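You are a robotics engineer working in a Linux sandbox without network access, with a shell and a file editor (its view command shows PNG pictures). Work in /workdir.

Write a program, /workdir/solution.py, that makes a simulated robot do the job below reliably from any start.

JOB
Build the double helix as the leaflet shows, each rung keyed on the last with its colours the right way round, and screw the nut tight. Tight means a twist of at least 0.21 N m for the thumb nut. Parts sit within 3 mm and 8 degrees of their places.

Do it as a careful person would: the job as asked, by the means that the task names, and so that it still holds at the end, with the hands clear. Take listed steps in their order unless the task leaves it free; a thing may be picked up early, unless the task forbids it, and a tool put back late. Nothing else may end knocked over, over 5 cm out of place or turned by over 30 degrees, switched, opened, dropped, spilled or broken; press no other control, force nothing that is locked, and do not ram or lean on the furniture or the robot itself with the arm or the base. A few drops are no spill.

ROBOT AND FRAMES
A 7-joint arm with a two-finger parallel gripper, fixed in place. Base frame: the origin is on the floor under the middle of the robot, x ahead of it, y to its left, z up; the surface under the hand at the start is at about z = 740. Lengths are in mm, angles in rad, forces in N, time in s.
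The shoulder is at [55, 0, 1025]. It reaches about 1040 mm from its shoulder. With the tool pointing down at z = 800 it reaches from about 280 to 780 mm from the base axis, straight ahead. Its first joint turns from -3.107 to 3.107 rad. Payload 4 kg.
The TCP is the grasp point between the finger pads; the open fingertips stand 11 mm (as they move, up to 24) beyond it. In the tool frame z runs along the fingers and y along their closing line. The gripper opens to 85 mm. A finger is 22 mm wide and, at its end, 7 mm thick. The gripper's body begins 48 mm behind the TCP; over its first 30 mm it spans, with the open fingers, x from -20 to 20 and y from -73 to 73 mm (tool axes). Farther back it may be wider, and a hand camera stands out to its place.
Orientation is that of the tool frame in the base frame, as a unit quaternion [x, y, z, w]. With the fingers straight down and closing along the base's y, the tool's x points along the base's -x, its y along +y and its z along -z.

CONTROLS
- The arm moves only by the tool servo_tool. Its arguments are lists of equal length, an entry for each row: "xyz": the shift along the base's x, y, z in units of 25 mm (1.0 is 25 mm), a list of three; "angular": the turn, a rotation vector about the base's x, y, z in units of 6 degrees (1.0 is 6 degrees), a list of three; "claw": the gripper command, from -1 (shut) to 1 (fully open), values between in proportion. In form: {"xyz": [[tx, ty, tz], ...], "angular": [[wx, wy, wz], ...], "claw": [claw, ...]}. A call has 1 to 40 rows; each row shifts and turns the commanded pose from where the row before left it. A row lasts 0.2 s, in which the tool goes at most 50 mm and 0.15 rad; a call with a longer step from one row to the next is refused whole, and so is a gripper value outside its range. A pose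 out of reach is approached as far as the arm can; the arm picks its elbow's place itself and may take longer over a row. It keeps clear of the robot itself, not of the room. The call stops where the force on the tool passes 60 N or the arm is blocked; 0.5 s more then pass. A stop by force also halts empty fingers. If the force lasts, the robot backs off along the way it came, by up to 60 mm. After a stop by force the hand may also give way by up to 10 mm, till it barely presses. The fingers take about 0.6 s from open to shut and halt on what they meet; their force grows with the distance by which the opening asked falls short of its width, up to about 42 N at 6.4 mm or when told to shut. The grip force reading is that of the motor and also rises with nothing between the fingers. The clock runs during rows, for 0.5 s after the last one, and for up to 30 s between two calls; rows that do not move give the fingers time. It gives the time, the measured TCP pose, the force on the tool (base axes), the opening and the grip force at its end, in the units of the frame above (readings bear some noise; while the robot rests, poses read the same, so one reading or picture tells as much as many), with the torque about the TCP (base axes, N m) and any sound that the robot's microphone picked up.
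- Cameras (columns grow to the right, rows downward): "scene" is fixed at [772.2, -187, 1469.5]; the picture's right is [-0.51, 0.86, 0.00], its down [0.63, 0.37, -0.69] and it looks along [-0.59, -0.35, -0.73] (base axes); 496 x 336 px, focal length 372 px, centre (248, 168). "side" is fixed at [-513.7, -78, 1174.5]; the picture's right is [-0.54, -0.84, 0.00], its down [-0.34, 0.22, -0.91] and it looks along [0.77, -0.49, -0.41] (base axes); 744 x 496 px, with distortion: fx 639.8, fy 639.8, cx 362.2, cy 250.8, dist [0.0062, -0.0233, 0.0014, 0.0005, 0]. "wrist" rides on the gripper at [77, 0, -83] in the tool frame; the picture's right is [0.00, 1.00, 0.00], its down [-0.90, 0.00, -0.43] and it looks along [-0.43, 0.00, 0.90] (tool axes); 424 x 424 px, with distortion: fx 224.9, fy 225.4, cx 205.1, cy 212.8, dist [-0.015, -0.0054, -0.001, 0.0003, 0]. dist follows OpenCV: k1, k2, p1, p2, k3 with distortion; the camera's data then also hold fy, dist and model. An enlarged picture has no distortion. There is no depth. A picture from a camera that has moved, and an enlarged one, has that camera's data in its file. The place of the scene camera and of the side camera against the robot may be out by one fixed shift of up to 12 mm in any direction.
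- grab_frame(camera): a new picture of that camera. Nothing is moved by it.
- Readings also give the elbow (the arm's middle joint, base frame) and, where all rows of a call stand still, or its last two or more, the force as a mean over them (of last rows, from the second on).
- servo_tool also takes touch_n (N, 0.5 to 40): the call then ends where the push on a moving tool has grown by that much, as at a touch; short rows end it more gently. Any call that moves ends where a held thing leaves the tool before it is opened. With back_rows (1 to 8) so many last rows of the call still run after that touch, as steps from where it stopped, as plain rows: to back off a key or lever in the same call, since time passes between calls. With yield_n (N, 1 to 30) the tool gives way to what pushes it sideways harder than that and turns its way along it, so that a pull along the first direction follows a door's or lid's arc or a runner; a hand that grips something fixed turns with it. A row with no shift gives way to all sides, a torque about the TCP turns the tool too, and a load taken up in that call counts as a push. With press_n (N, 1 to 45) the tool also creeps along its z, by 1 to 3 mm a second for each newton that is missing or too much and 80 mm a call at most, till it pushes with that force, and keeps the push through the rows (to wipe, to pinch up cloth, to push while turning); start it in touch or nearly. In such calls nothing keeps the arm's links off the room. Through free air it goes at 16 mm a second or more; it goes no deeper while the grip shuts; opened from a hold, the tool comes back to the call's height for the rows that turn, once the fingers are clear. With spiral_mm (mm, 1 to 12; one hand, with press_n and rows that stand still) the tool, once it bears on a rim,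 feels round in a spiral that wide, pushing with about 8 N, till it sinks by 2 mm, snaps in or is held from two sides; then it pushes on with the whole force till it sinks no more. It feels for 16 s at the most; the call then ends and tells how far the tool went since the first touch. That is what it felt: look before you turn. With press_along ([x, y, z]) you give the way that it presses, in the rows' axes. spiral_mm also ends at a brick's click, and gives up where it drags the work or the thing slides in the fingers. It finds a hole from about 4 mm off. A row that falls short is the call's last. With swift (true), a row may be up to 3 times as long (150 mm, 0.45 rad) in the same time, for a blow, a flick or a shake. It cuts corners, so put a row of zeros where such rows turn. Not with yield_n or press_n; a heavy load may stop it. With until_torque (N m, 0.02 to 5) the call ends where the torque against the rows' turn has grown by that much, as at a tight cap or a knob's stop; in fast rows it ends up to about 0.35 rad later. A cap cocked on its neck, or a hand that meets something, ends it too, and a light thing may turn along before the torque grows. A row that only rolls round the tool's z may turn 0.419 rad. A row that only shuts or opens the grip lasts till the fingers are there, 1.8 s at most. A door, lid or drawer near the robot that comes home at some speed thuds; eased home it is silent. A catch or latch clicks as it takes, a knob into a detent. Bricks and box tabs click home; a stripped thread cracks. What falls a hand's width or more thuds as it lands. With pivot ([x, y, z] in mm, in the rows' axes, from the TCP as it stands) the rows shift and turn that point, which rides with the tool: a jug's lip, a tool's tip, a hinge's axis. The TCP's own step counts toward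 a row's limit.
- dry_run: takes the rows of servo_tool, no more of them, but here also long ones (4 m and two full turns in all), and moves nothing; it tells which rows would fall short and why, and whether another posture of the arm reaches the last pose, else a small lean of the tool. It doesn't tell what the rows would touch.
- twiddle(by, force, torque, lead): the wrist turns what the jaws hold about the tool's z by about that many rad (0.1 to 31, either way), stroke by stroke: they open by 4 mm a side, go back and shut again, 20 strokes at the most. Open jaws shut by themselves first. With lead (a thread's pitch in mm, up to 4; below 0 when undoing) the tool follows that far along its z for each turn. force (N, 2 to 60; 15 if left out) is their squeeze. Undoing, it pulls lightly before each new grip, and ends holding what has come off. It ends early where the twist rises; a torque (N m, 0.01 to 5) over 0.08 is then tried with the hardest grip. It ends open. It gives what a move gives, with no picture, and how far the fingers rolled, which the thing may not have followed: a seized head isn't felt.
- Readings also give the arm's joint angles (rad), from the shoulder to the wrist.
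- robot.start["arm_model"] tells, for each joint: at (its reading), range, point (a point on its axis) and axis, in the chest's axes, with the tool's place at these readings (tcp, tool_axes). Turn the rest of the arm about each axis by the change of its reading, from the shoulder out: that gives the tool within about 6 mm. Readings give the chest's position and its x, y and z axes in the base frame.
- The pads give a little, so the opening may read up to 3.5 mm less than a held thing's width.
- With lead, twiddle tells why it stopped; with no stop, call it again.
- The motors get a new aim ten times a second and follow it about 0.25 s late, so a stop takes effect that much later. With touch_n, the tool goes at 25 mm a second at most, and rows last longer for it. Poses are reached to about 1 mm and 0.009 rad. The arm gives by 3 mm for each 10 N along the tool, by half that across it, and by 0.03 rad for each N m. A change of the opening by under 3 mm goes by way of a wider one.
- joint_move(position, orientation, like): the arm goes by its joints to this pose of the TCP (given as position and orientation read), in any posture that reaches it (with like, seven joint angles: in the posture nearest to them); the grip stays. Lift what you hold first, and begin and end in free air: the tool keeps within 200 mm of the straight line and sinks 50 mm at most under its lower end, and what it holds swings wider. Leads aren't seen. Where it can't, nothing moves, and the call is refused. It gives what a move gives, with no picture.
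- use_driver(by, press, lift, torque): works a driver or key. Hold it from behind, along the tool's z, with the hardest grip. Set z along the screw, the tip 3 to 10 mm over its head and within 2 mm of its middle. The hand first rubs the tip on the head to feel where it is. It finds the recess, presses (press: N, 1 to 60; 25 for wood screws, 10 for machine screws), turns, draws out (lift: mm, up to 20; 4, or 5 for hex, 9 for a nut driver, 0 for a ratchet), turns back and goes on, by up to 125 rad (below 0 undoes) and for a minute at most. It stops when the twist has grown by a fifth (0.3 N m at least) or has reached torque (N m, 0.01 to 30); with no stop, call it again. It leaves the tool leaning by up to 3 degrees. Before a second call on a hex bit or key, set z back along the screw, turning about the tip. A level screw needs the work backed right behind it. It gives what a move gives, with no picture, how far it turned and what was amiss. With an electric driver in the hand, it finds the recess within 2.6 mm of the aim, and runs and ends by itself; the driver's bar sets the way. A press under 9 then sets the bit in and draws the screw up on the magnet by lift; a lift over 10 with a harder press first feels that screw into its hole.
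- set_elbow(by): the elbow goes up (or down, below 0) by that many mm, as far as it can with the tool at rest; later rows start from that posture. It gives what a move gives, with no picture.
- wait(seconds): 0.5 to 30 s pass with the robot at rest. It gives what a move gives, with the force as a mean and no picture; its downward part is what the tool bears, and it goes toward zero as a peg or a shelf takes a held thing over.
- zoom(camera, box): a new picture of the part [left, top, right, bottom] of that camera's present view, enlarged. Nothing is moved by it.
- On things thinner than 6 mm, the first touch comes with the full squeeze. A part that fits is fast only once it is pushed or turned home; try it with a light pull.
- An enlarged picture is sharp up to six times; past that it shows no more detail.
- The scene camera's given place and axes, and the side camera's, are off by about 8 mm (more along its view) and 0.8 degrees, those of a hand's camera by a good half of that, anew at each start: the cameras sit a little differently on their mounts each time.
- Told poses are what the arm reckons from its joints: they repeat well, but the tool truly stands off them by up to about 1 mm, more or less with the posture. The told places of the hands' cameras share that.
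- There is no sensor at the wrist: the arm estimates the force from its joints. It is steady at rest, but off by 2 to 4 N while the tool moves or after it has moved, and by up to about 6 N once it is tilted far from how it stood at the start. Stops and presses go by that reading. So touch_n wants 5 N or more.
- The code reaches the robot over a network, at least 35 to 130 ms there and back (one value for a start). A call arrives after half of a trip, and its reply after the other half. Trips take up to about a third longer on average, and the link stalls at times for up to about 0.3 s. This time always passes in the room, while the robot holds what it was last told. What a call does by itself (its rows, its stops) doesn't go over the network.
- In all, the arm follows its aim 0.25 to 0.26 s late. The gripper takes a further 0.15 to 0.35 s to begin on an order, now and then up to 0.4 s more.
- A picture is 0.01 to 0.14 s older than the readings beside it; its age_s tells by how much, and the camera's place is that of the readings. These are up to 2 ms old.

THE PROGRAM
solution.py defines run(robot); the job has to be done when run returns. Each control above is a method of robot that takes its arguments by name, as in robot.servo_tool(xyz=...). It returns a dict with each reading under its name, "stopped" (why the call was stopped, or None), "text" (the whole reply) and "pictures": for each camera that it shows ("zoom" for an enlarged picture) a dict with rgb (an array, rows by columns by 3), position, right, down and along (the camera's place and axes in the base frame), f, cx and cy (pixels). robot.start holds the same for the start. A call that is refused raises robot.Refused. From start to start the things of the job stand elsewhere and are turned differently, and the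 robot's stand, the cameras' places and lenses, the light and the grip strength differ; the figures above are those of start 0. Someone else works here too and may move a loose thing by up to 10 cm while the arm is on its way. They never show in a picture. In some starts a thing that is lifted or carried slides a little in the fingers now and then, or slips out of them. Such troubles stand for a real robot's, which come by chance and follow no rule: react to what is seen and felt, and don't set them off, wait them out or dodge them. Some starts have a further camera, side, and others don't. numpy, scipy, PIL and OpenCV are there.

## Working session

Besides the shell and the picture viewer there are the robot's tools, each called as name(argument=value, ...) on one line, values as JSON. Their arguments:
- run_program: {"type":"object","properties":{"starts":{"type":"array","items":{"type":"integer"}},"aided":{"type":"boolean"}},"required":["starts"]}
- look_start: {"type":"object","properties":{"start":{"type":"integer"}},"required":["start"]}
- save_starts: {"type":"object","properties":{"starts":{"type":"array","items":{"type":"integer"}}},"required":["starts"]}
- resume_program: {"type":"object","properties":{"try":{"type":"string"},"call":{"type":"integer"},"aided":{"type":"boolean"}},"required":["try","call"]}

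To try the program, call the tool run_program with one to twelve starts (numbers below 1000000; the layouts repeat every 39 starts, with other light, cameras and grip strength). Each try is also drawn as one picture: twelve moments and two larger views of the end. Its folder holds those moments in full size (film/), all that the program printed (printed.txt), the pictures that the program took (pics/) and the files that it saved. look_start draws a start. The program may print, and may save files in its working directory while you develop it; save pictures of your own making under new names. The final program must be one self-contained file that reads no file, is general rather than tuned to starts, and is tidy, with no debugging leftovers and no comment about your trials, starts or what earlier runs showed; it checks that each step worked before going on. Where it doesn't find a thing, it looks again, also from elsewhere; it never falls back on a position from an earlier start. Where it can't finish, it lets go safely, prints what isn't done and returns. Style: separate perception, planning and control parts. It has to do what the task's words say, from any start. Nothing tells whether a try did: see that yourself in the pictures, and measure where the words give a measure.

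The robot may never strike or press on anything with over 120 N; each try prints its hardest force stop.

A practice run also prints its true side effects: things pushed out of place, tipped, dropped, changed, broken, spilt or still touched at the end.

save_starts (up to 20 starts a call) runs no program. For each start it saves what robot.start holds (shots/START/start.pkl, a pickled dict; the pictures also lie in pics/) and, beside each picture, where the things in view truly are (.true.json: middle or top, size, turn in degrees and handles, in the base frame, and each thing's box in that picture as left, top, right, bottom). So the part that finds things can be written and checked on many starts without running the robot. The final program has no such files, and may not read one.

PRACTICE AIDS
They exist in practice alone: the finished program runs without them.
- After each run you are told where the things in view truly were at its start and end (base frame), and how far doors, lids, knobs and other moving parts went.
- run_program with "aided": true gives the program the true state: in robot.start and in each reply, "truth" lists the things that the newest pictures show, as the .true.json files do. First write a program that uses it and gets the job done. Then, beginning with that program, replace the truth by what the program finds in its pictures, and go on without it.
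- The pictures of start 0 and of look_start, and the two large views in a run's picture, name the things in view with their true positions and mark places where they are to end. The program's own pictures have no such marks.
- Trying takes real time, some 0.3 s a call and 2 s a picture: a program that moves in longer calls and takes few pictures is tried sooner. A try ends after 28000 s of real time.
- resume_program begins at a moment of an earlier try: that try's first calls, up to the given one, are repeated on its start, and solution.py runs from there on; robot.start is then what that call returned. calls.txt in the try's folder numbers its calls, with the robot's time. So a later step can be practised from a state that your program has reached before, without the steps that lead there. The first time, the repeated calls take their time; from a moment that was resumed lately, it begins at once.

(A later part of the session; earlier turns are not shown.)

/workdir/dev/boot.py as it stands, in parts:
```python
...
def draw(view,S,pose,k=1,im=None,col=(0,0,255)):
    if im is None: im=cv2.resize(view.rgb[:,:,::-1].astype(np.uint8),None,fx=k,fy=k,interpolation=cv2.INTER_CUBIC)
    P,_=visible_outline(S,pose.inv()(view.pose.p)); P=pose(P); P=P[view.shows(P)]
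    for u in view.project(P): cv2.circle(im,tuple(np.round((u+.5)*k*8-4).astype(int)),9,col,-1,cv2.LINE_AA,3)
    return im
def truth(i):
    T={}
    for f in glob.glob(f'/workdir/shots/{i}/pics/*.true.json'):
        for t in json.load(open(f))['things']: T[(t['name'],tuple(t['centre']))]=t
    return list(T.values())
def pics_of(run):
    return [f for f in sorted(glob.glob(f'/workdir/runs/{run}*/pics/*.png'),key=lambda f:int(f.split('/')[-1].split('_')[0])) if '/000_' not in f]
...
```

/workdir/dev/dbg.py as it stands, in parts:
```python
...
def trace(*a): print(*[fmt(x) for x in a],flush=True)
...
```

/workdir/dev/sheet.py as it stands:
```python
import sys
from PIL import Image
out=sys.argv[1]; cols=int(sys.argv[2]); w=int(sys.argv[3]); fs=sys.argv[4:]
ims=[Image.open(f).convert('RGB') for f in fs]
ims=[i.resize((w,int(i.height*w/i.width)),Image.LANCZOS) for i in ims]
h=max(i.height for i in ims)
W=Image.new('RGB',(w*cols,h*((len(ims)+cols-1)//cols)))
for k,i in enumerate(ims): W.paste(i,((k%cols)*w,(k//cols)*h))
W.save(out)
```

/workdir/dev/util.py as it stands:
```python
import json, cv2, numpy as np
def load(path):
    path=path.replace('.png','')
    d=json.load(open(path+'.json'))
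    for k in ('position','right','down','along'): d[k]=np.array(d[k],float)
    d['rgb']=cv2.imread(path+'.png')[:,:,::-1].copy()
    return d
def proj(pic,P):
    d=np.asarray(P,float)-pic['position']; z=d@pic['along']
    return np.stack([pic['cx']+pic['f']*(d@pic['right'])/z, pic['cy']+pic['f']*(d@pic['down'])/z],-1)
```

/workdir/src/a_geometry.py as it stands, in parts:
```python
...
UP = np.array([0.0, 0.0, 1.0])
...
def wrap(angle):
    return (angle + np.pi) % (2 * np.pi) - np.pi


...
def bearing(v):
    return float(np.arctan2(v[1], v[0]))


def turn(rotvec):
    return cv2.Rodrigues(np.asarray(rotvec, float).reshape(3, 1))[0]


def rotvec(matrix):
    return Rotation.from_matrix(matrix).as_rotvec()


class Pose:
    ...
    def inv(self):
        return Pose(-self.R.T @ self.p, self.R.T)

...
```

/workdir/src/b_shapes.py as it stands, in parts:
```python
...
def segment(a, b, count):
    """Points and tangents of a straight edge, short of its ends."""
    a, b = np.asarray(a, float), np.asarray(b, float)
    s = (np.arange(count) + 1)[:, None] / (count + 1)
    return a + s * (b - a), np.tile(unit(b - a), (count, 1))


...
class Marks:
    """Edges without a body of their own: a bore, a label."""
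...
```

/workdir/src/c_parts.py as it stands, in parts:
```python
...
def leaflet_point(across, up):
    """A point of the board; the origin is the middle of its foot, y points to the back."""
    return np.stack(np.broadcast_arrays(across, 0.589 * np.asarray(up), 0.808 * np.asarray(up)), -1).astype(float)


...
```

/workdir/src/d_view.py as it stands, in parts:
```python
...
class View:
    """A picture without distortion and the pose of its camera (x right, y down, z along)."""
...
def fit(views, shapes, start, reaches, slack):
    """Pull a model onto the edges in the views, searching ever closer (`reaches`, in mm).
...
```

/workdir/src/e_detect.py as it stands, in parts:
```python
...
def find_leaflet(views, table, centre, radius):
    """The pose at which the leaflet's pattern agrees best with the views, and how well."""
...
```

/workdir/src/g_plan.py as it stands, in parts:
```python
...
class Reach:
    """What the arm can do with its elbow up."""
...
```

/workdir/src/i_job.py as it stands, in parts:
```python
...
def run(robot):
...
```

View /workdir/runs/020_start15/film.png

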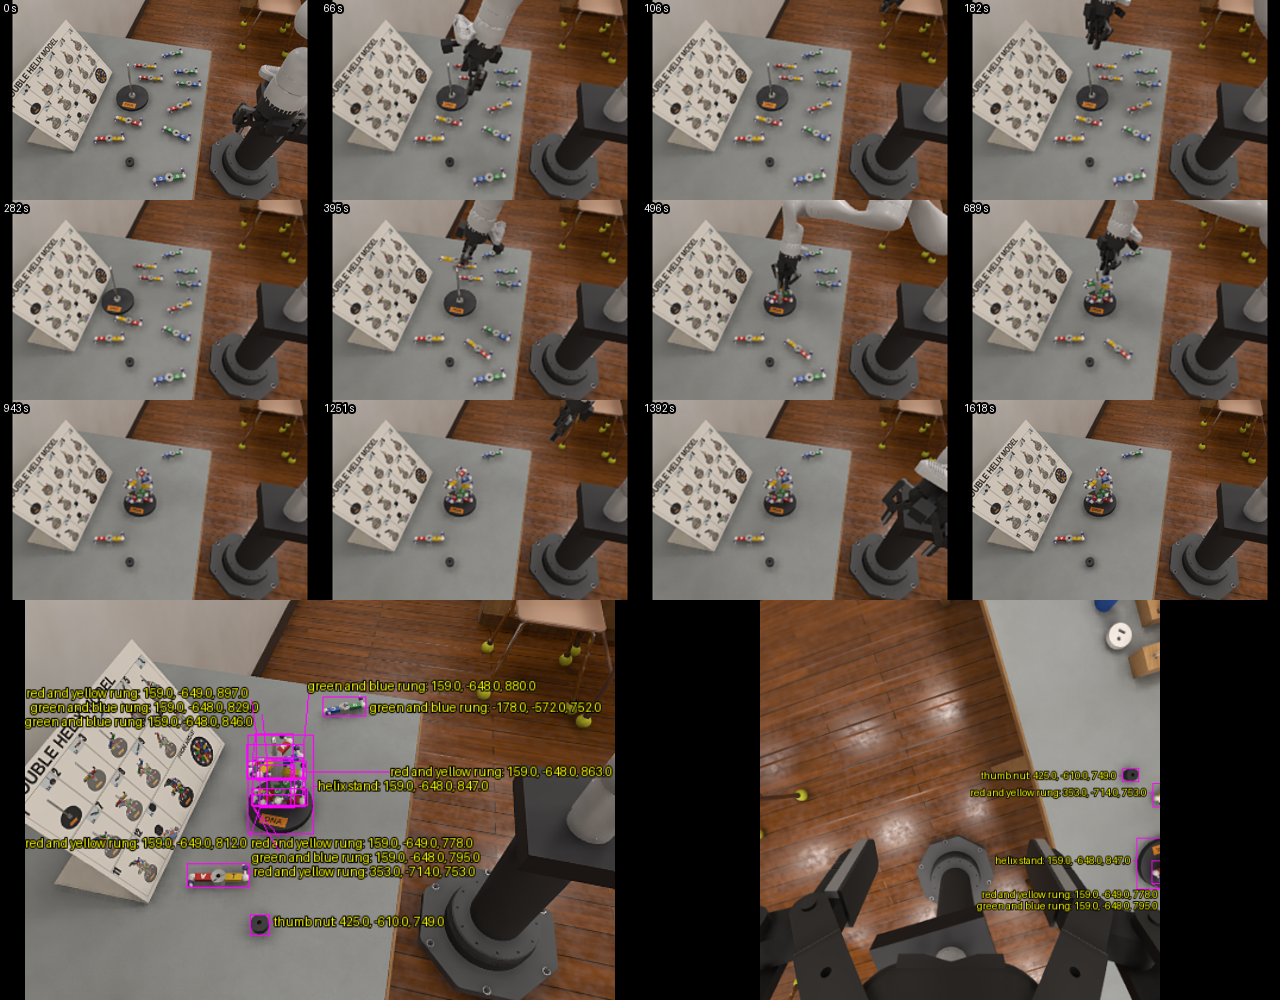

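```bash
cd /workdir/dev; python3 - <<'E'
from boot import *
fs=[]
for r in ('020_start15','020_start4','019_start2','020_start3'):
    p=[f for f in pics_of(r) if 'zoom' not in f][:5]; fs+=p
import subprocess; subprocess.run(['python3','sheet.py','a.png','5','360']+fs)
E
grep -h -o "leaflet 0.*" ../runs/019*/printed.txt ../runs/020_start[345]/printed.txt | uniq | head -30
```

```text
leaflet 0.74 <68.2 -684.8 740.0|0.0 0.0 167.6>
leaflet 0.74 <77.2 -684.8 740.1|0.0 0.0 167.6>
leaflet 0.77 <97.4 -753.1 740.0|0.0 0.0 -175.2>
leaflet 0.75 <94.4 -753.1 740.0|0.0 0.0 -175.2>
leaflet 0.77 <97.4 -753.1 740.0|0.0 0.0 -175.2>
leaflet 0.76 <100.4 -756.1 739.6|0.0 0.0 -175.2>
leaflet 0.76 <93.4 -756.1 739.6|0.0 0.0 -174.4>
leaflet 0.75 <94.4 -757.1 739.6|0.0 0.0 -175.2>
leaflet 0.66 <208.3 -780.3 740.0|0.0 0.0 171.9>
leaflet 0.66 <195.3 -771.3 740.2|0.0 0.0 171.9>
leaflet 0.67 <197.3 -771.3 740.2|0.0 0.0 171.9>
leaflet 0.66 <194.3 -771.3 740.2|0.0 0.0 171.9>
leaflet 0.67 <761.7 -391.5 740.0|0.0 0.0 -149.4>
leaflet 0.70 <759.7 -391.5 740.2|0.0 0.0 -149.4>
leaflet 0.65 <762.7 -384.5 740.2|0.0 0.0 -144.3>
leaflet 0.63 <778.7 -384.5 740.2|0.0 0.0 -148.6>
leaflet 0.76 <527.9 -433.1 740.0|0.0 0.0 -144.3>
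leaflet 0.75 <524.9 -433.1 739.7|0.0 0.0 -144.3>
```

View /workdir/dev/a.png

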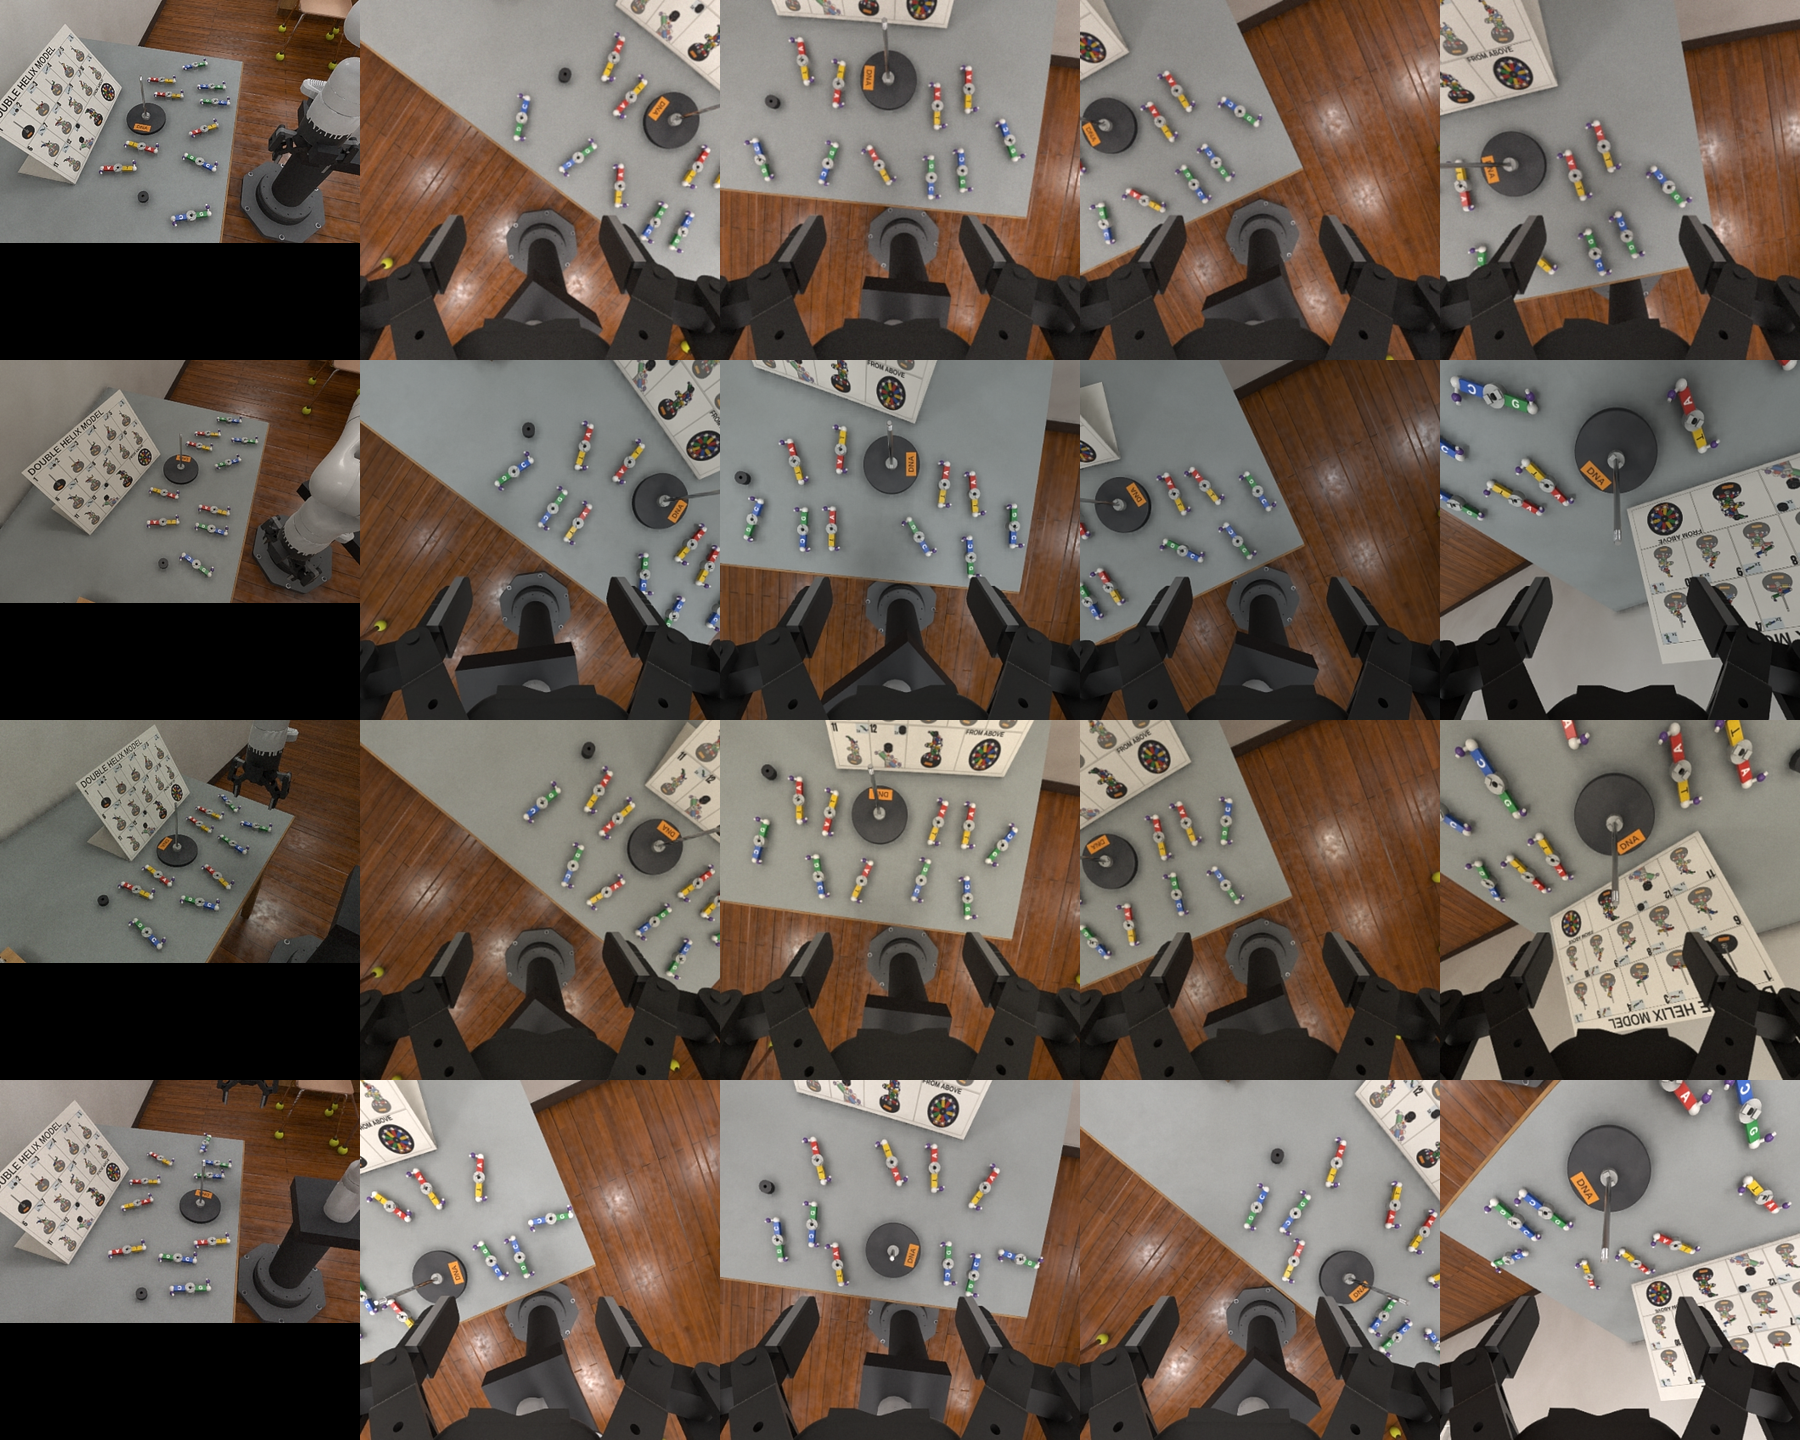

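```bash
cd /workdir; sed -n '20,62p;166,182p;200,216p' runs/020_start3/printed.txt | cut -c1-330 | grep -v "^leaflet\|#.* nut travel"; python3 -c "
import pickle;print(pickle.load(open('shots/0/start.pkl','rb'))['arm_model']['range'])"; sed -n 179p runs/020_start3/printed.txt
```

```text
level 0 red <152.9 -669.5 740.1|0.0 0.0 119.3>
travel True t90 <137.2 -640.1 824.1|-0.3 20.1 119.0> e[0.4 0.6 0.2] F[1.5, 0.7, 0.4] o30.0 j[-1.4  0.8  0.2  1.5 -0.6  0.6 -2.2]   [556.25 0.59 0.53 -2.47]
#8 neighbours #9 measure measure red 0.96 <0.4 0.1 0.4|0.1 0.1 -0.0>
shut t95 <137.2 -639.8 769.6|0.3 20.0 118.3> e[-0.1  0.2  0.1] F[0.7, -0.5, 1.6] o14.1 j[-1.4  0.9  0.2  1.5 -0.6  0.5 -2.2]  
#10 held held 0.89 <-21.7 0.3 38.6|-0.4 19.7 -0.4>
!! t98 <137.8 -641.0 918.9|0.4 20.4 118.4> e[  20.2 -148.9 -109.3] F[0.3, 0.6, 2.2] o0.0 j[-1.3  0.7  0.3  1.4 -0.5  0.8 -2.4] stopped in row 8: the held thing left the tool; the commanded pose is now the measured one 
?? short t98 <137.8 -641.0 918.9|0.4 20.4 118.4> e[0. 0. 0.] F[0.3, 0.6, 2.2] o0.0 j[-1.3  0.7  0.3  1.4 -0.5  0.8 -2.4] stopped in row 8: the held thing left the tool; the commanded pose is now the measured one  <117.6 -492.1 1028.2|0.3 19.7 -97.4> stopped in row 8: the held thing left the tool; the commanded pose is now the me
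travel False t100 <137.6 -639.9 916.3|0.3 20.0 118.3> e[-0.2  1.1 -2.6] F[1.3, -1.0, 2.0] o0.0 j[-1.3  0.7  0.3  1.4 -0.5  0.8 -2.4]   [665.82 1.85 0.96 -0.21]
Setback: the fingers have closed: the red and yellow rung is out of them.
?? short t110 <-118.9 -407.3 1133.1|-0.3 -20.5 -113.7> e[0. 0. 0.] F[0.7, 0.4, 1.7] o23.9 j[-1.8  0.1  0.2  1.6 -0.   1.1  0. ]   <-118.8 -408.8 1135.8|0.0 -20.1 -113.6> None
travel False t111 <-119.0 -407.3 1133.0|-0.3 -20.3 -113.8> e[-0.1  0.  -0.1] F[1.4, 0.3, 3.5] o23.9 j[-1.8  0.1  0.2  1.6 -0.   1.1  0. ]   [526.41 1.16 0.92 -0.00]
travel True t114 <-119.0 -408.8 1135.6|0.1 -20.0 -113.4> e[-0.2 -0.  -0.2] F[0.4, 1.1, 1.5] o23.9 j[-1.8  0.1  0.2  1.6 -0.   1.2  0. ]   [526.41 1.16 0.92 -0.00]
#12 nut #13 measure measure nut 0.96 <-0.4 -0.0 0.6|-0.0 0.0 -1.9>
travel True t128 <342.9 -345.4 1135.6|0.2 -19.9 -50.6> e[-0.2 -0.7 -0.2] F[-0.8, 0.7, 0.6] o85.1 j[-1.1  0.1 -0.2  1.6  0.   1.2 -0. ]   [526.41 1.16 0.92 0.00]
stock 3 <121.9 -458.8 740.2|0.0 0.0 -97.1> [[red <145.2 -658.3 740.1|0.0 0.0 143.7>] [green <-22.3 -444.7 740.2|0.0 0.0 -83.9>] [red <48.8 -670.5 740.2|0.0 0.0 -80.8>] [green <-90.8 -424.0 740.2|0.0 0.0 85.8>] [green <414.5 -447.3 740.2|0.0 0.0 101.7>] [red <257.0 -405.0 740.2|0.0 0.0 -74.2>] [green <330.9 -497.2 740.2|0.0 0.0 -
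level 0 red <145.2 -658.3 740.1|0.0 0.0 143.7>
travel True t145 <118.0 -639.3 823.9|-0.1 20.2 143.5> e[-0.6 -0.6  0. ] F[0.5, 0.2, 1.8] o29.6 j[-1.6  0.9  0.1  1.3 -0.5  0.8 -1.8]   [583.67 0.80 0.66 -1.89]
#14 neighbours #15 measure measure red 0.95 <0.4 0.1 0.3|0.0 0.1 -0.1>
shut t150 <118.9 -637.5 769.4|0.4 19.8 143.3> e[-0.3  0.2  0.1] F[-0.1, 1.0, 1.0] o14.1 j[-1.6  0.9  0.1  1.4 -0.6  0.7 -1.8]  
#16 held held 0.92 <-22.1 0.2 38.2|-0.9 19.6 -0.3>
travel True t160 <116.7 -492.2 1026.9|0.7 19.4 -97.2> e[-0.7 -0.1 -0.9] F[-1.1, 0.5, 0.7] o14.1 j[-1.6  0.7 -0.2  0.9  0.   1.8 -0.3]   [664.63 1.85 0.96 -0.20]
#17 held held 0.84 <-21.1 -0.2 38.0|-0.2 19.8 -0.1>
#18 stand stand 0.91 0.92 <121.8 -459.3 740.3|-0.0 -0.1 -97.3>
#19 held held 0.84 <-21.1 0.2 38.5|-0.3 19.8 -0.2>
over tip t164 <117.7 -492.0 985.7|0.1 19.7 -97.6> e[-0.  -0.2 -0.3] F[1.0, 0.6, 1.2] o14.1 j[-1.6  0.8 -0.2  1.   0.   1.7 -0.3]   <0.5 -0.0 -0.7|-0.2 -0.1 -0.0>
#20 held held 0.85 <-21.6 0.2 38.4|-0.3 19.7 -0.3>
threaded t166 <117.9 -492.3 971.9|0.1 19.7 -97.6> e[ 0.2 -0.7  0.5] F[-0.8, 0.7, 1.0] o14.1 j[-1.6  0.8 -0.2  1.   0.   1.7 -0.3]   202.69
!! t169 <117.8 -492.2 908.6|0.1 19.7 -97.6> e[  0.2  -0.2 105.4] F[0.2, -1.0, -0.6] o0.0 j[-1.6  0.8 -0.2  1.1  0.   1.5 -0.3] stopped in row 15: the held thing left the tool; the commanded pose is now the measured one ['heard: thud']
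slide t169 <117.8 -492.2 908.6|0.1 19.7 -97.6> e[0. 0. 0.] F[0.2, -1.0, -0.6] o0.0 j[-1.6  0.8 -0.2  1.1  0.   1.5 -0.3] stopped in row 15: the held thing left the tool; the commanded pose is now the measured one ['heard: thud'] 139.39
Setback: the fingers have closed: the red and yellow rung is out of them.
travel True t178 <117.7 -491.3 840.6|-0.1 20.2 -97.5> e[0.  0.4 0.5] F[0.2, -0.2, 1.3] o23.9 j[-1.6  0.9 -0.2  1.2  0.   1.4 -0.3]   [607.71 1.38 0.98 -0.18]
#21 on_rod on rod 0.86 <0.0 -0.2 0.5|0.1 -0.3 -0.0>
?? short t185 <80.2 -416.8 1129.3|-1.3 13.7 -100.0> e[0. 0. 0.] F[-0.2, 0.9, -2.1] o23.9 j[-1.6  0.4 -0.1  1.1 -0.   1.9 -0.2]   <-118.8 -408.8 1135.8|0.0 -20.1 -113.6> None
travel False t186 <80.2 -416.8 1129.1|-1.3 13.7 -100.0> e[ 0.   0.  -0.2] F[0.1, 0.8, -1.3] o23.9 j[-1.6  0.4 -0.1  1.1 -0.   1.9 -0.2]   [526.41 1.16 0.92 -0.00]
travel True t191 <-118.4 -409.1 1135.4|0.2 -20.0 -113.9> e[ 0.4 -0.3 -0.4] F[-0.8, 0.0, 1.8] o23.9 j[-1.9  0.1  0.1  1.6 -0.   1.2  0. ]   [526.41 1.16 0.92 -0.00]
#23 nut #24 measure measure nut 0.97 <-0.1 -0.1 0.2|-0.0 0.0 -2.4>
travel True t204 <343.2 -345.2 1135.5|-0.0 -19.9 -50.7> e[ 0.1 -0.5 -0.3] F[0.6, 0.7, 2.2] o85.1 j[-1.3  0.1 -0.4  1.6  0.   1.2 -0. ]   [526.41 1.16 0.92 0.00]
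stock 3 <121.9 -459.0 740.3|0.0 0.0 -97.3> [[green <414.8 -447.4 740.1|0.0 0.0 101.6>] [green <-90.3 -423.9 740.2|0.0 0.0 85.6>] [red <49.2 -670.4 740.2|0.0 0.0 -80.6>] [red <-80.0 -641.2 740.2|0.0 0.0 -117.0>] [green <-20.9 -444.8 740.2|0.0 0.0 -82.3>] [red <331.1 -651.5 740.2|0.0 0.0 -68.9>] [green <331.0 -497.3 740.2|0.0 0.0 
level 1 green <-20.9 -444.8 740.2|0.0 0.0 -82.3>
threaded t469 <106.6 -428.7 970.7|-0.0 19.7 118.6> e[0.6 0.8 0.2] F[-1.0, -0.7, 2.6] o14.1 j[-0.9  0.2  0.8  2.  -0.5  0.8 -2.2]   202.08
slide t473 <106.2 -429.6 905.0|-0.0 19.7 118.8> e[ 0.4 -0.4  0.5] F[0.9, 2.0, 2.6] o14.1 j[-1.   0.3  0.7  2.1 -0.8  0.6 -1.9]   136.38
#82 held held 0.81 <-21.8 0.1 38.2|0.0 19.9 0.0>
#83 held held 0.73 <-21.6 0.0 38.6|-0.0 20.0 0.0>
seat t475 <105.9 -429.6 897.1|0.0 19.8 118.8> e[0.1 0.  0. ] F[-0.9, 0.5, 4.0] o14.1 j[-1.   0.4  0.7  2.1 -0.8  0.6 -1.9] stopped in row 5: the force on the tool changed by as much as was asked; the commanded pose now lies on the row's line,   0.03
#84 on_rod on rod 0.84 <0.3 -0.2 -0.1|0.4 0.2 0.2>
level 7 red <257.3 -404.9 740.2|0.0 0.0 -74.2>
travel True t491 <266.5 -436.9 823.7|-0.0 19.7 -74.3> e[ 0.2 -0.2 -0.2] F[-0.9, 0.0, 0.5] o29.6 j[-1.   0.9  0.2  1.3 -0.2  1.3  0. ]   [594.55 1.33 0.97 -0.12]
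#85 neighbours #86 measure measure red 0.91 <0.3 0.0 0.1|0.0 -0.0 -0.0>
shut t496 <265.7 -436.6 769.5|-0.3 20.1 -75.9> e[-0.5 -0.1  0.3] F[0.0, 2.3, 1.5] o14.1 j[-1.   1.   0.2  1.3 -0.2  1.2  0. ]  
Setback: the fingers have closed: the red and yellow rung is out of them.
?? short t506 <249.8 -398.3 1128.1|-0.2 19.7 -75.8> e[0. 0. 0.] F[0.3, -0.4, -0.7] o23.9 j[-1.2  0.6 -0.2  0.8  0.   2.1 -0.2]   <343.1 -344.7 1135.8|0.0 -20.1 -50.6> None
travel False t507 <249.8 -398.2 1128.1|-0.2 19.7 -75.8> e[0.  0.1 0. ] F[0.6, 0.5, -0.3] o23.9 j[-1.2  0.6 -0.2  0.8  0.   2.1 -0.2]   [526.41 1.16 0.92 0.00]
?? short t508 <249.3 -398.2 1132.1|-0.1 19.2 -76.2> e[0. 0. 0.] F[0.5, -1.0, 1.0] o23.9 j[-1.3  0.6 -0.2  0.8  0.   2.1 -0.3]  ['out of reach, approached as far as the arm can: row 1 (row 1: joint 6 at its end (1 is at the shoulder); short by 4.0 mm and 0.017 rad)'] <343.1 -344.7 1135.8|0.0 -20.1 -50.6> None
travel False t510 <249.4 -398.3 1131.8|-0.1 19.2 -76.2> e[ 0.1 -0.1 -0.3] F[-0.2, -2.6, 0.4] o23.9 j[-1.3  0.6 -0.2  0.8  0.   2.1 -0.3]   [526.41 1.16 0.92 0.00]
travel True t514 <342.7 -343.9 1135.3|-0.1 -20.7 -50.5> e[-0.4  0.8 -0.5] F[-0.3, 0.1, 0.9] o23.9 j[-1.2  0.1 -0.4  1.6  0.   1.1 -0. ]   [526.41 1.16 0.92 0.00]
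#87 nut #88 measure measure nut 0.94 <-0.1 0.4 1.0|0.0 0.0 0.5>
#95 held held 0.84 <-21.4 0.2 38.2|-0.3 19.9 0.0>
threaded t568 <151.6 -473.0 970.7|0.2 19.6 -25.0> e[-0.3 -0.2 -0. ] F[-0.9, 0.9, 2.0] o14.1 j[-1.3  0.7 -0.2  1.2  0.3  1.5  0.7]   201.68
slide t570 <151.9 -472.4 922.0|0.2 19.6 -25.0> e[-0.2  0.4  0.1] F[0.5, 1.9, 1.8] o14.1 j[-1.3  0.7 -0.2  1.3  0.3  1.4  0.6]   152.98
#96 held held 0.78 <-21.4 0.3 38.1|0.0 19.9 -0.0>
#97 held held 0.76 <-21.4 0.3 38.2|-0.3 19.8 -0.1>
seat t573 <151.9 -472.9 913.6|-0.0 20.1 -25.2> e[-0.3 -0.3  1.8] F[0.4, 1.1, 5.0] o14.1 j[-1.3  0.7 -0.2  1.3  0.3  1.4  0.6]   -0.13
#98 on_rod on rod 0.89 <-0.5 -0.3 0.0|0.2 0.1 -0.1>
level 8 yellow <331.2 -651.5 740.2|0.0 0.0 -69.0>
travel True t586 <319.0 -620.6 823.8|-0.1 20.1 110.9> e[-0.4  0.1 -0.1] F[1.5, 0.1, 3.0] o30.0 j[-1.5  1.  -0.7  1.4  0.9  0.7  2.5]   [574.01 0.58 0.55 3.09]
#99 neighbours #100 measure measure red 0.96 <-0.5 0.0 0.4|-0.0 -0.1 0.0>
shut t591 <320.2 -619.3 769.7|-0.2 19.8 110.3> e[0.2 0.1 0.2] F[1.1, 0.7, 2.6] o14.1 j[-1.5  1.  -0.6  1.4  0.9  0.6  2.4]  
Setback: the fingers have closed: the yellow and red rung is out of them.
travel True t607 <343.0 -344.8 1136.1|0.1 -20.1 -50.6> e[-0.1 -0.1  0.3] F[0.5, 0.7, -0.1] o23.9 j[-1.4  0.1 -0.5  1.6  0.1  1.2 -0. ]   [526.41 1.16 0.92 0.00]
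#101 nut #102 measure measure nut 0.94 <-0.1 0.1 0.4|0.0 0.0 3.1>
travel True t615 <121.2 -441.9 1135.5|-0.1 -19.9 -82.2> e[ 0.   0.  -0.3] F[0.8, 0.7, 2.4] o84.7 j[-1.6  0.1 -0.2  1.6  0.   1.2 -0. ]   [526.41 1.16 0.92 0.00]
travel True t621 <-119.2 -408.4 1136.0|-0.1 -20.1 -113.4> e[-0.4  0.4  0.2] F[-0.4, -0.5, 1.4] o84.7 j[-1.9  0.1  0.1  1.6 -0.   1.2  0. ]   [526.41 1.16 0.92 -0.00]
[[-3.05433, 3.05433], [-2.19911, 2.19911], [-3.05433, 3.05433], [0.03491, 2.53073], [-3.05433, 3.05433], [-2.04204, 2.04204], [-3.05433, 3.05433]]
?? short t508 <249.3 -398.2 1132.1|-0.1 19.2 -76.2> e[0. 0. 0.] F[0.5, -1.0, 1.0] o23.9 j[-1.3  0.6 -0.2  0.8  0.   2.1 -0.3]  ['out of reach, approached as far as the arm can: row 1 (row 1: joint 6 at its end (1 is at the shoulder); short by 4.0 mm and 0.017 rad)'] <343.1 -344.7 1135.8|0.0 -20.1 -50.6> None
```

```bash
cd /workdir/dev; cat > t4.py <<'E'
from boot import *
def board(w=210,h=328,lo=0):
    c=leaflet_point([-w,w,w,-w],[lo,lo,h,h])
    return [Marks(*[segment(c[i],c[(i+1)%4],24) for i in range(4)])]
ims=[]
for i in range(20):
    st=pickle.load(open(f'/workdir/shots/{i}/start.pkl','rb')); T=truth(i)
    sp=np.array([*[t for t in T if 'helix stand' in t['name']][0]['centre'][:2],740]); L=[t for t in T if 'leaflet' in t['name']]
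    v=View(st['pictures']['scene']); t=time.time(); p,q=find_leaflet([v],740,sp,420)
    p2,q2=fit([v],board(),p,(20,14,9,6,4),(30,30,8,.01,.01,.1))
    sh=Reach(st).shoulder
    trace(i,q,p,q2,p2,np.degrees(wrap(p2.yaw+np.pi/2-bearing(p2.p-sh))),np.linalg.norm((p2.p-sh)[:2]),np.linalg.norm(p2.p-sp),[(p2.inv()(l['centre']).round(),l['yaw']) for l in L],time.time()-t)
    ims.append(cv2.resize(draw(v,board(),p2,1),(400,270)))
cv2.imwrite('a.png',np.vstack([np.hstack(ims[k:k+5]) for k in range(0,20,5)]))
E
python3 t4.py
```

```text
0 0.68 <129.0 -688.0 740.0|0.0 0.0 167.6> 0.52 <117.9 -704.0 736.3|0.6 0.5 165.7> -19.04 706.47 157.02 [[[ 19. 122. 136.] 166.00]] 1.66
1 0.71 <114.0 -697.0 740.0|0.0 0.0 167.6> 0.44 <112.2 -709.3 741.2|0.2 -0.2 170.1> -14.12 711.24 315.30 [] 1.42
2 0.64 <97.0 -730.0 740.0|0.0 0.0 -170.9> 0.45 <96.1 -742.3 743.0|0.3 0.4 -174.7> 2.56 743.24 130.38 [] 1.36
3 0.69 <188.0 -761.0 740.0|0.0 0.0 172.7> 0.54 <184.5 -771.1 745.9|0.3 0.1 171.4> -17.75 781.10 318.36 [] 1.73
4 0.64 <767.0 -389.0 740.0|0.0 0.0 -146.9> 0.59 <772.4 -398.8 744.8|0.5 0.6 -148.4> -29.18 816.55 218.53 [] 1.76
5 0.70 <542.0 -427.0 740.0|0.0 0.0 -142.6> 0.43 <549.3 -429.8 749.3|0.5 0.2 -144.1> -12.80 651.29 188.28 [[[ 22.  95. 123.] -145.00]] 1.46
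6 0.68 <302.0 -673.0 740.0|0.0 0.0 -164.9> 0.54 <306.3 -683.3 739.5|0.4 -0.3 -163.6> -3.41 726.41 161.06 [] 1.76
7 0.53 <302.0 -698.0 740.0|0.0 0.0 175.3> 0.49 <304.6 -709.5 737.3|0.5 -0.6 175.3> -23.68 750.34 220.05 [[[ 14.  94. 135.] 173.00]] 1.66
8 0.71 <59.0 -767.0 740.0|0.0 0.0 -163.2> 0.44 <67.8 -780.9 737.0|0.5 -0.8 -161.3> 18.16 780.92 272.66 [] 1.47
9 0.72 <567.0 -365.0 740.0|0.0 0.0 -133.1> 0.50 <577.5 -366.4 746.3|0.4 -0.2 -133.9> -8.58 633.99 116.56 [[[  5. 107. 126.] -135.00]] 1.40
10 0.70 <677.0 -419.0 740.0|0.0 0.0 -142.6> 0.43 <690.9 -420.3 746.0|0.8 0.1 -143.8> -20.09 757.99 191.90 [] 1.58
11 0.66 <40.0 -790.0 740.0|0.0 0.0 -178.7> 0.43 <57.3 -806.8 739.7|0.5 -0.4 175.7> -4.08 806.68 288.87 [] 1.49
12 0.72 <308.0 -753.0 740.0|0.0 0.0 172.7> 0.60 <306.4 -761.8 746.5|0.7 0.3 171.6> -26.35 800.67 211.19 [] 1.34
13 0.71 <91.0 -729.0 740.0|0.0 0.0 176.2> 0.44 <93.7 -738.7 746.2|0.5 0.2 175.2> -7.42 739.46 356.55 [] 1.43
14 0.73 <453.0 -543.0 740.0|0.0 0.0 -135.7> 0.47 <462.8 -547.2 745.6|0.7 0.0 -135.9> 7.76 679.50 173.77 [] 1.44
15 0.70 <222.0 -817.0 740.0|0.0 0.0 -177.8> 0.49 <220.9 -827.3 744.0|0.1 0.0 -179.0> -9.98 842.89 161.13 [] 1.49
16 0.66 <264.0 -731.0 740.0|0.0 0.0 165.0> 0.50 <261.4 -740.4 743.0|0.3 0.1 162.9> -32.30 767.45 331.99 [] 1.25
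17 0.73 <680.0 -387.0 740.0|0.0 0.0 -131.4> 0.43 <687.0 -390.4 747.6|0.6 -0.1 -131.7> -9.80 738.62 207.83 [] 1.45
18 0.67 <136.0 -694.0 740.0|0.0 0.0 169.3> 0.50 <130.6 -703.6 743.9|0.7 -0.0 166.3> -19.40 707.18 228.82 [[[ 20. 103. 128.] 167.00]] 1.38
19 0.73 <269.0 -749.0 740.0|0.0 0.0 -170.1> 0.42 <262.3 -759.8 743.1|0.3 -0.0 -171.8> -6.74 786.29 186.97 [] 1.56
```

View /workdir/dev/a.png

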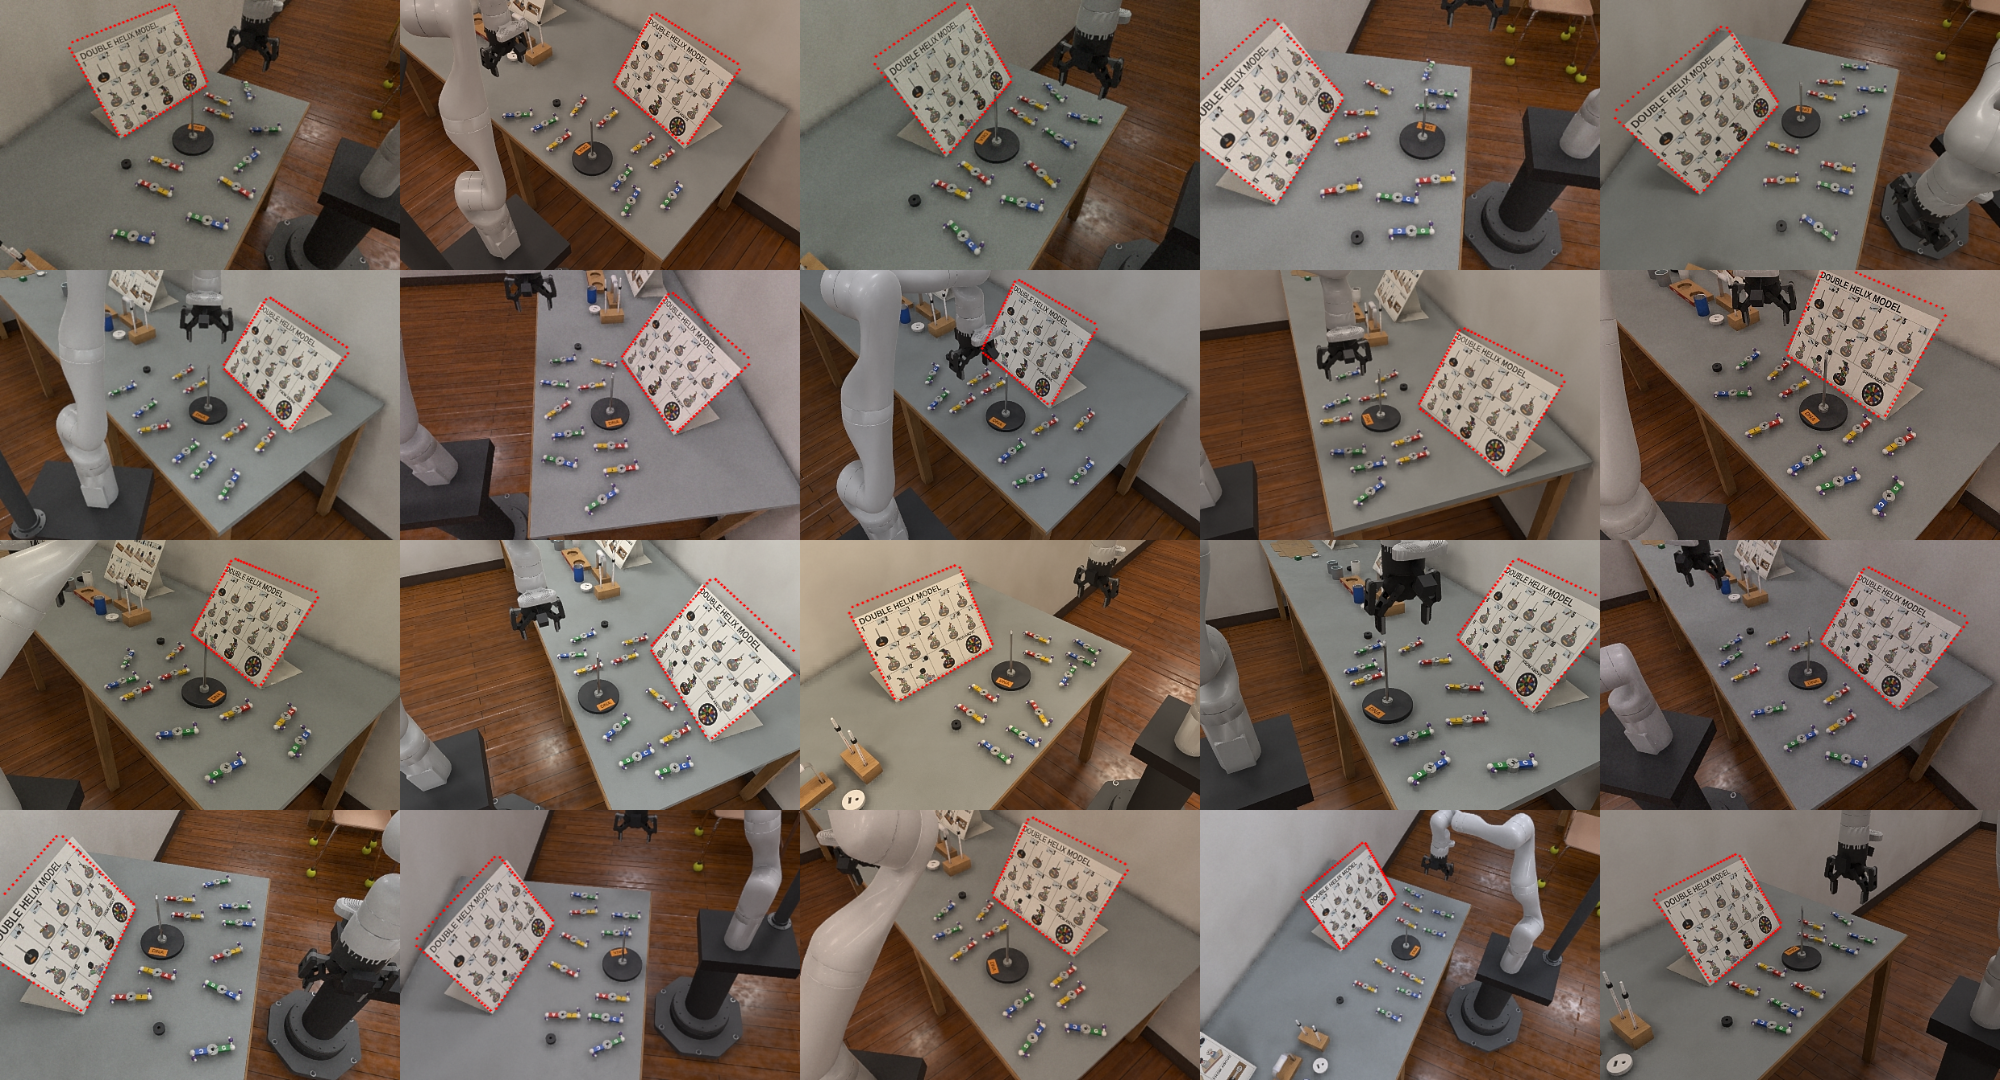

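```bash
cd /workdir/dev; cat > t5.py <<'E'
from boot import *
print([t for t in truth(0) if 'leaflet' in t['name']])
def board(w,h,lo,a):
    c=np.array([(x,u*np.cos(a),u*np.sin(a)) for x,u in ((-w,lo),(w,lo),(w,h),(-w,h))])
    return [Marks(*[segment(c[i],c[(i+1)%4],24) for i in range(4)])]
D=[]
for i in range(0,20):
    st=pickle.load(open(f'/workdir/shots/{i}/start.pkl','rb')); T=truth(i)
    sp=np.array([*[t for t in T if 'helix stand' in t['name']][0]['centre'][:2],740])
    v=View(st['pictures']['scene']); p,q=find_leaflet([v],740,sp,420); D.append((v,p))
pickle.dump([(p.p,p.R) for v,p in D],open('p.pkl','wb'))
for w in (205,210,215):
  for h in (297,305,312,320):
    for a in (np.arcsin(.808),np.radians(57),np.radians(60)):
        r=[fit([v],board(w,h,0,a),p,(20,14,9,6,4),(30,30,8,.01,.01,.1)) for v,p in D]
        print(w,h,round(np.degrees(a),1),np.mean([q for _,q in r]).round(2),np.min([q for _,q in r]).round(2),np.mean([p.p[2] for p,_ in r]).round(1),np.mean([np.degrees(rotvec(turn(-UP*p.yaw)@p.R))[0] for p,_ in r]).round(2))
E
python3 t5.py
```

```text
[{'name': 'helix leaflet', 'centre': [68.0, -816.0, 873.0], 'size': [420.0, 193.0, 265.0], 'yaw': 166.0, 'tilt': 0, 'foot_top_z': [740.0, 1005.0], 'box': [92, 13, 256, 173]}]
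205 297 53.9 0.66 0.53 740.9 0.59
205 297 57.0 0.84 0.69 745.8 1.18
205 297 60.0 0.94 0.71 746.6 0.32
205 305 53.9 0.61 0.53 735.8 0.43
205 305 57.0 0.74 0.65 737.3 0.75
205 305 60.0 0.9 0.76 734.3 0.43
205 312 53.9 0.59 0.49 732.3 0.3
205 312 57.0 0.74 0.62 733.0 0.59
205 312 60.0 0.81 0.69 727.3 0.15
205 320 53.9 0.54 0.44 739.0 0.27
205 320 57.0 0.67 0.57 734.0 0.46
205 320 60.0 0.73 0.57 726.9 -0.26
210 297 53.9 0.66 0.52 738.1 0.7
210 297 57.0 0.89 0.64 742.1 1.12
210 297 60.0 0.95 0.85 737.4 0.18
210 305 53.9 0.63 0.52 729.8 0.54
210 305 57.0 0.9 0.72 729.5 1.55
210 305 60.0 0.99 0.93 731.1 0.33
210 312 53.9 0.6 0.47 727.1 0.42
210 312 57.0 0.77 0.66 725.5 0.83
210 312 60.0 0.91 0.79 718.6 0.53
210 320 53.9 0.54 0.45 732.6 0.38
210 320 57.0 0.71 0.61 726.0 0.59
210 320 60.0 0.8 0.66 722.5 -0.06
215 297 53.9 0.69 0.58 736.5 0.59
215 297 57.0 0.91 0.7 736.2 1.03
215 297 60.0 0.9 0.66 731.9 -0.22
215 305 53.9 0.68 0.45 724.6 0.66
215 305 57.0 0.95 0.51 727.9 1.41
215 305 60.0 0.99 0.93 728.0 -0.22
215 312 53.9 0.6 0.43 719.2 0.51
215 312 57.0 0.89 0.71 715.7 1.51
215 312 60.0 0.96 0.5 714.6 0.3
215 320 53.9 0.52 0.32 725.9 0.42
215 320 57.0 0.72 0.49 723.1 0.65
215 320 60.0 0.8 0.44 714.6 -0.01
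```

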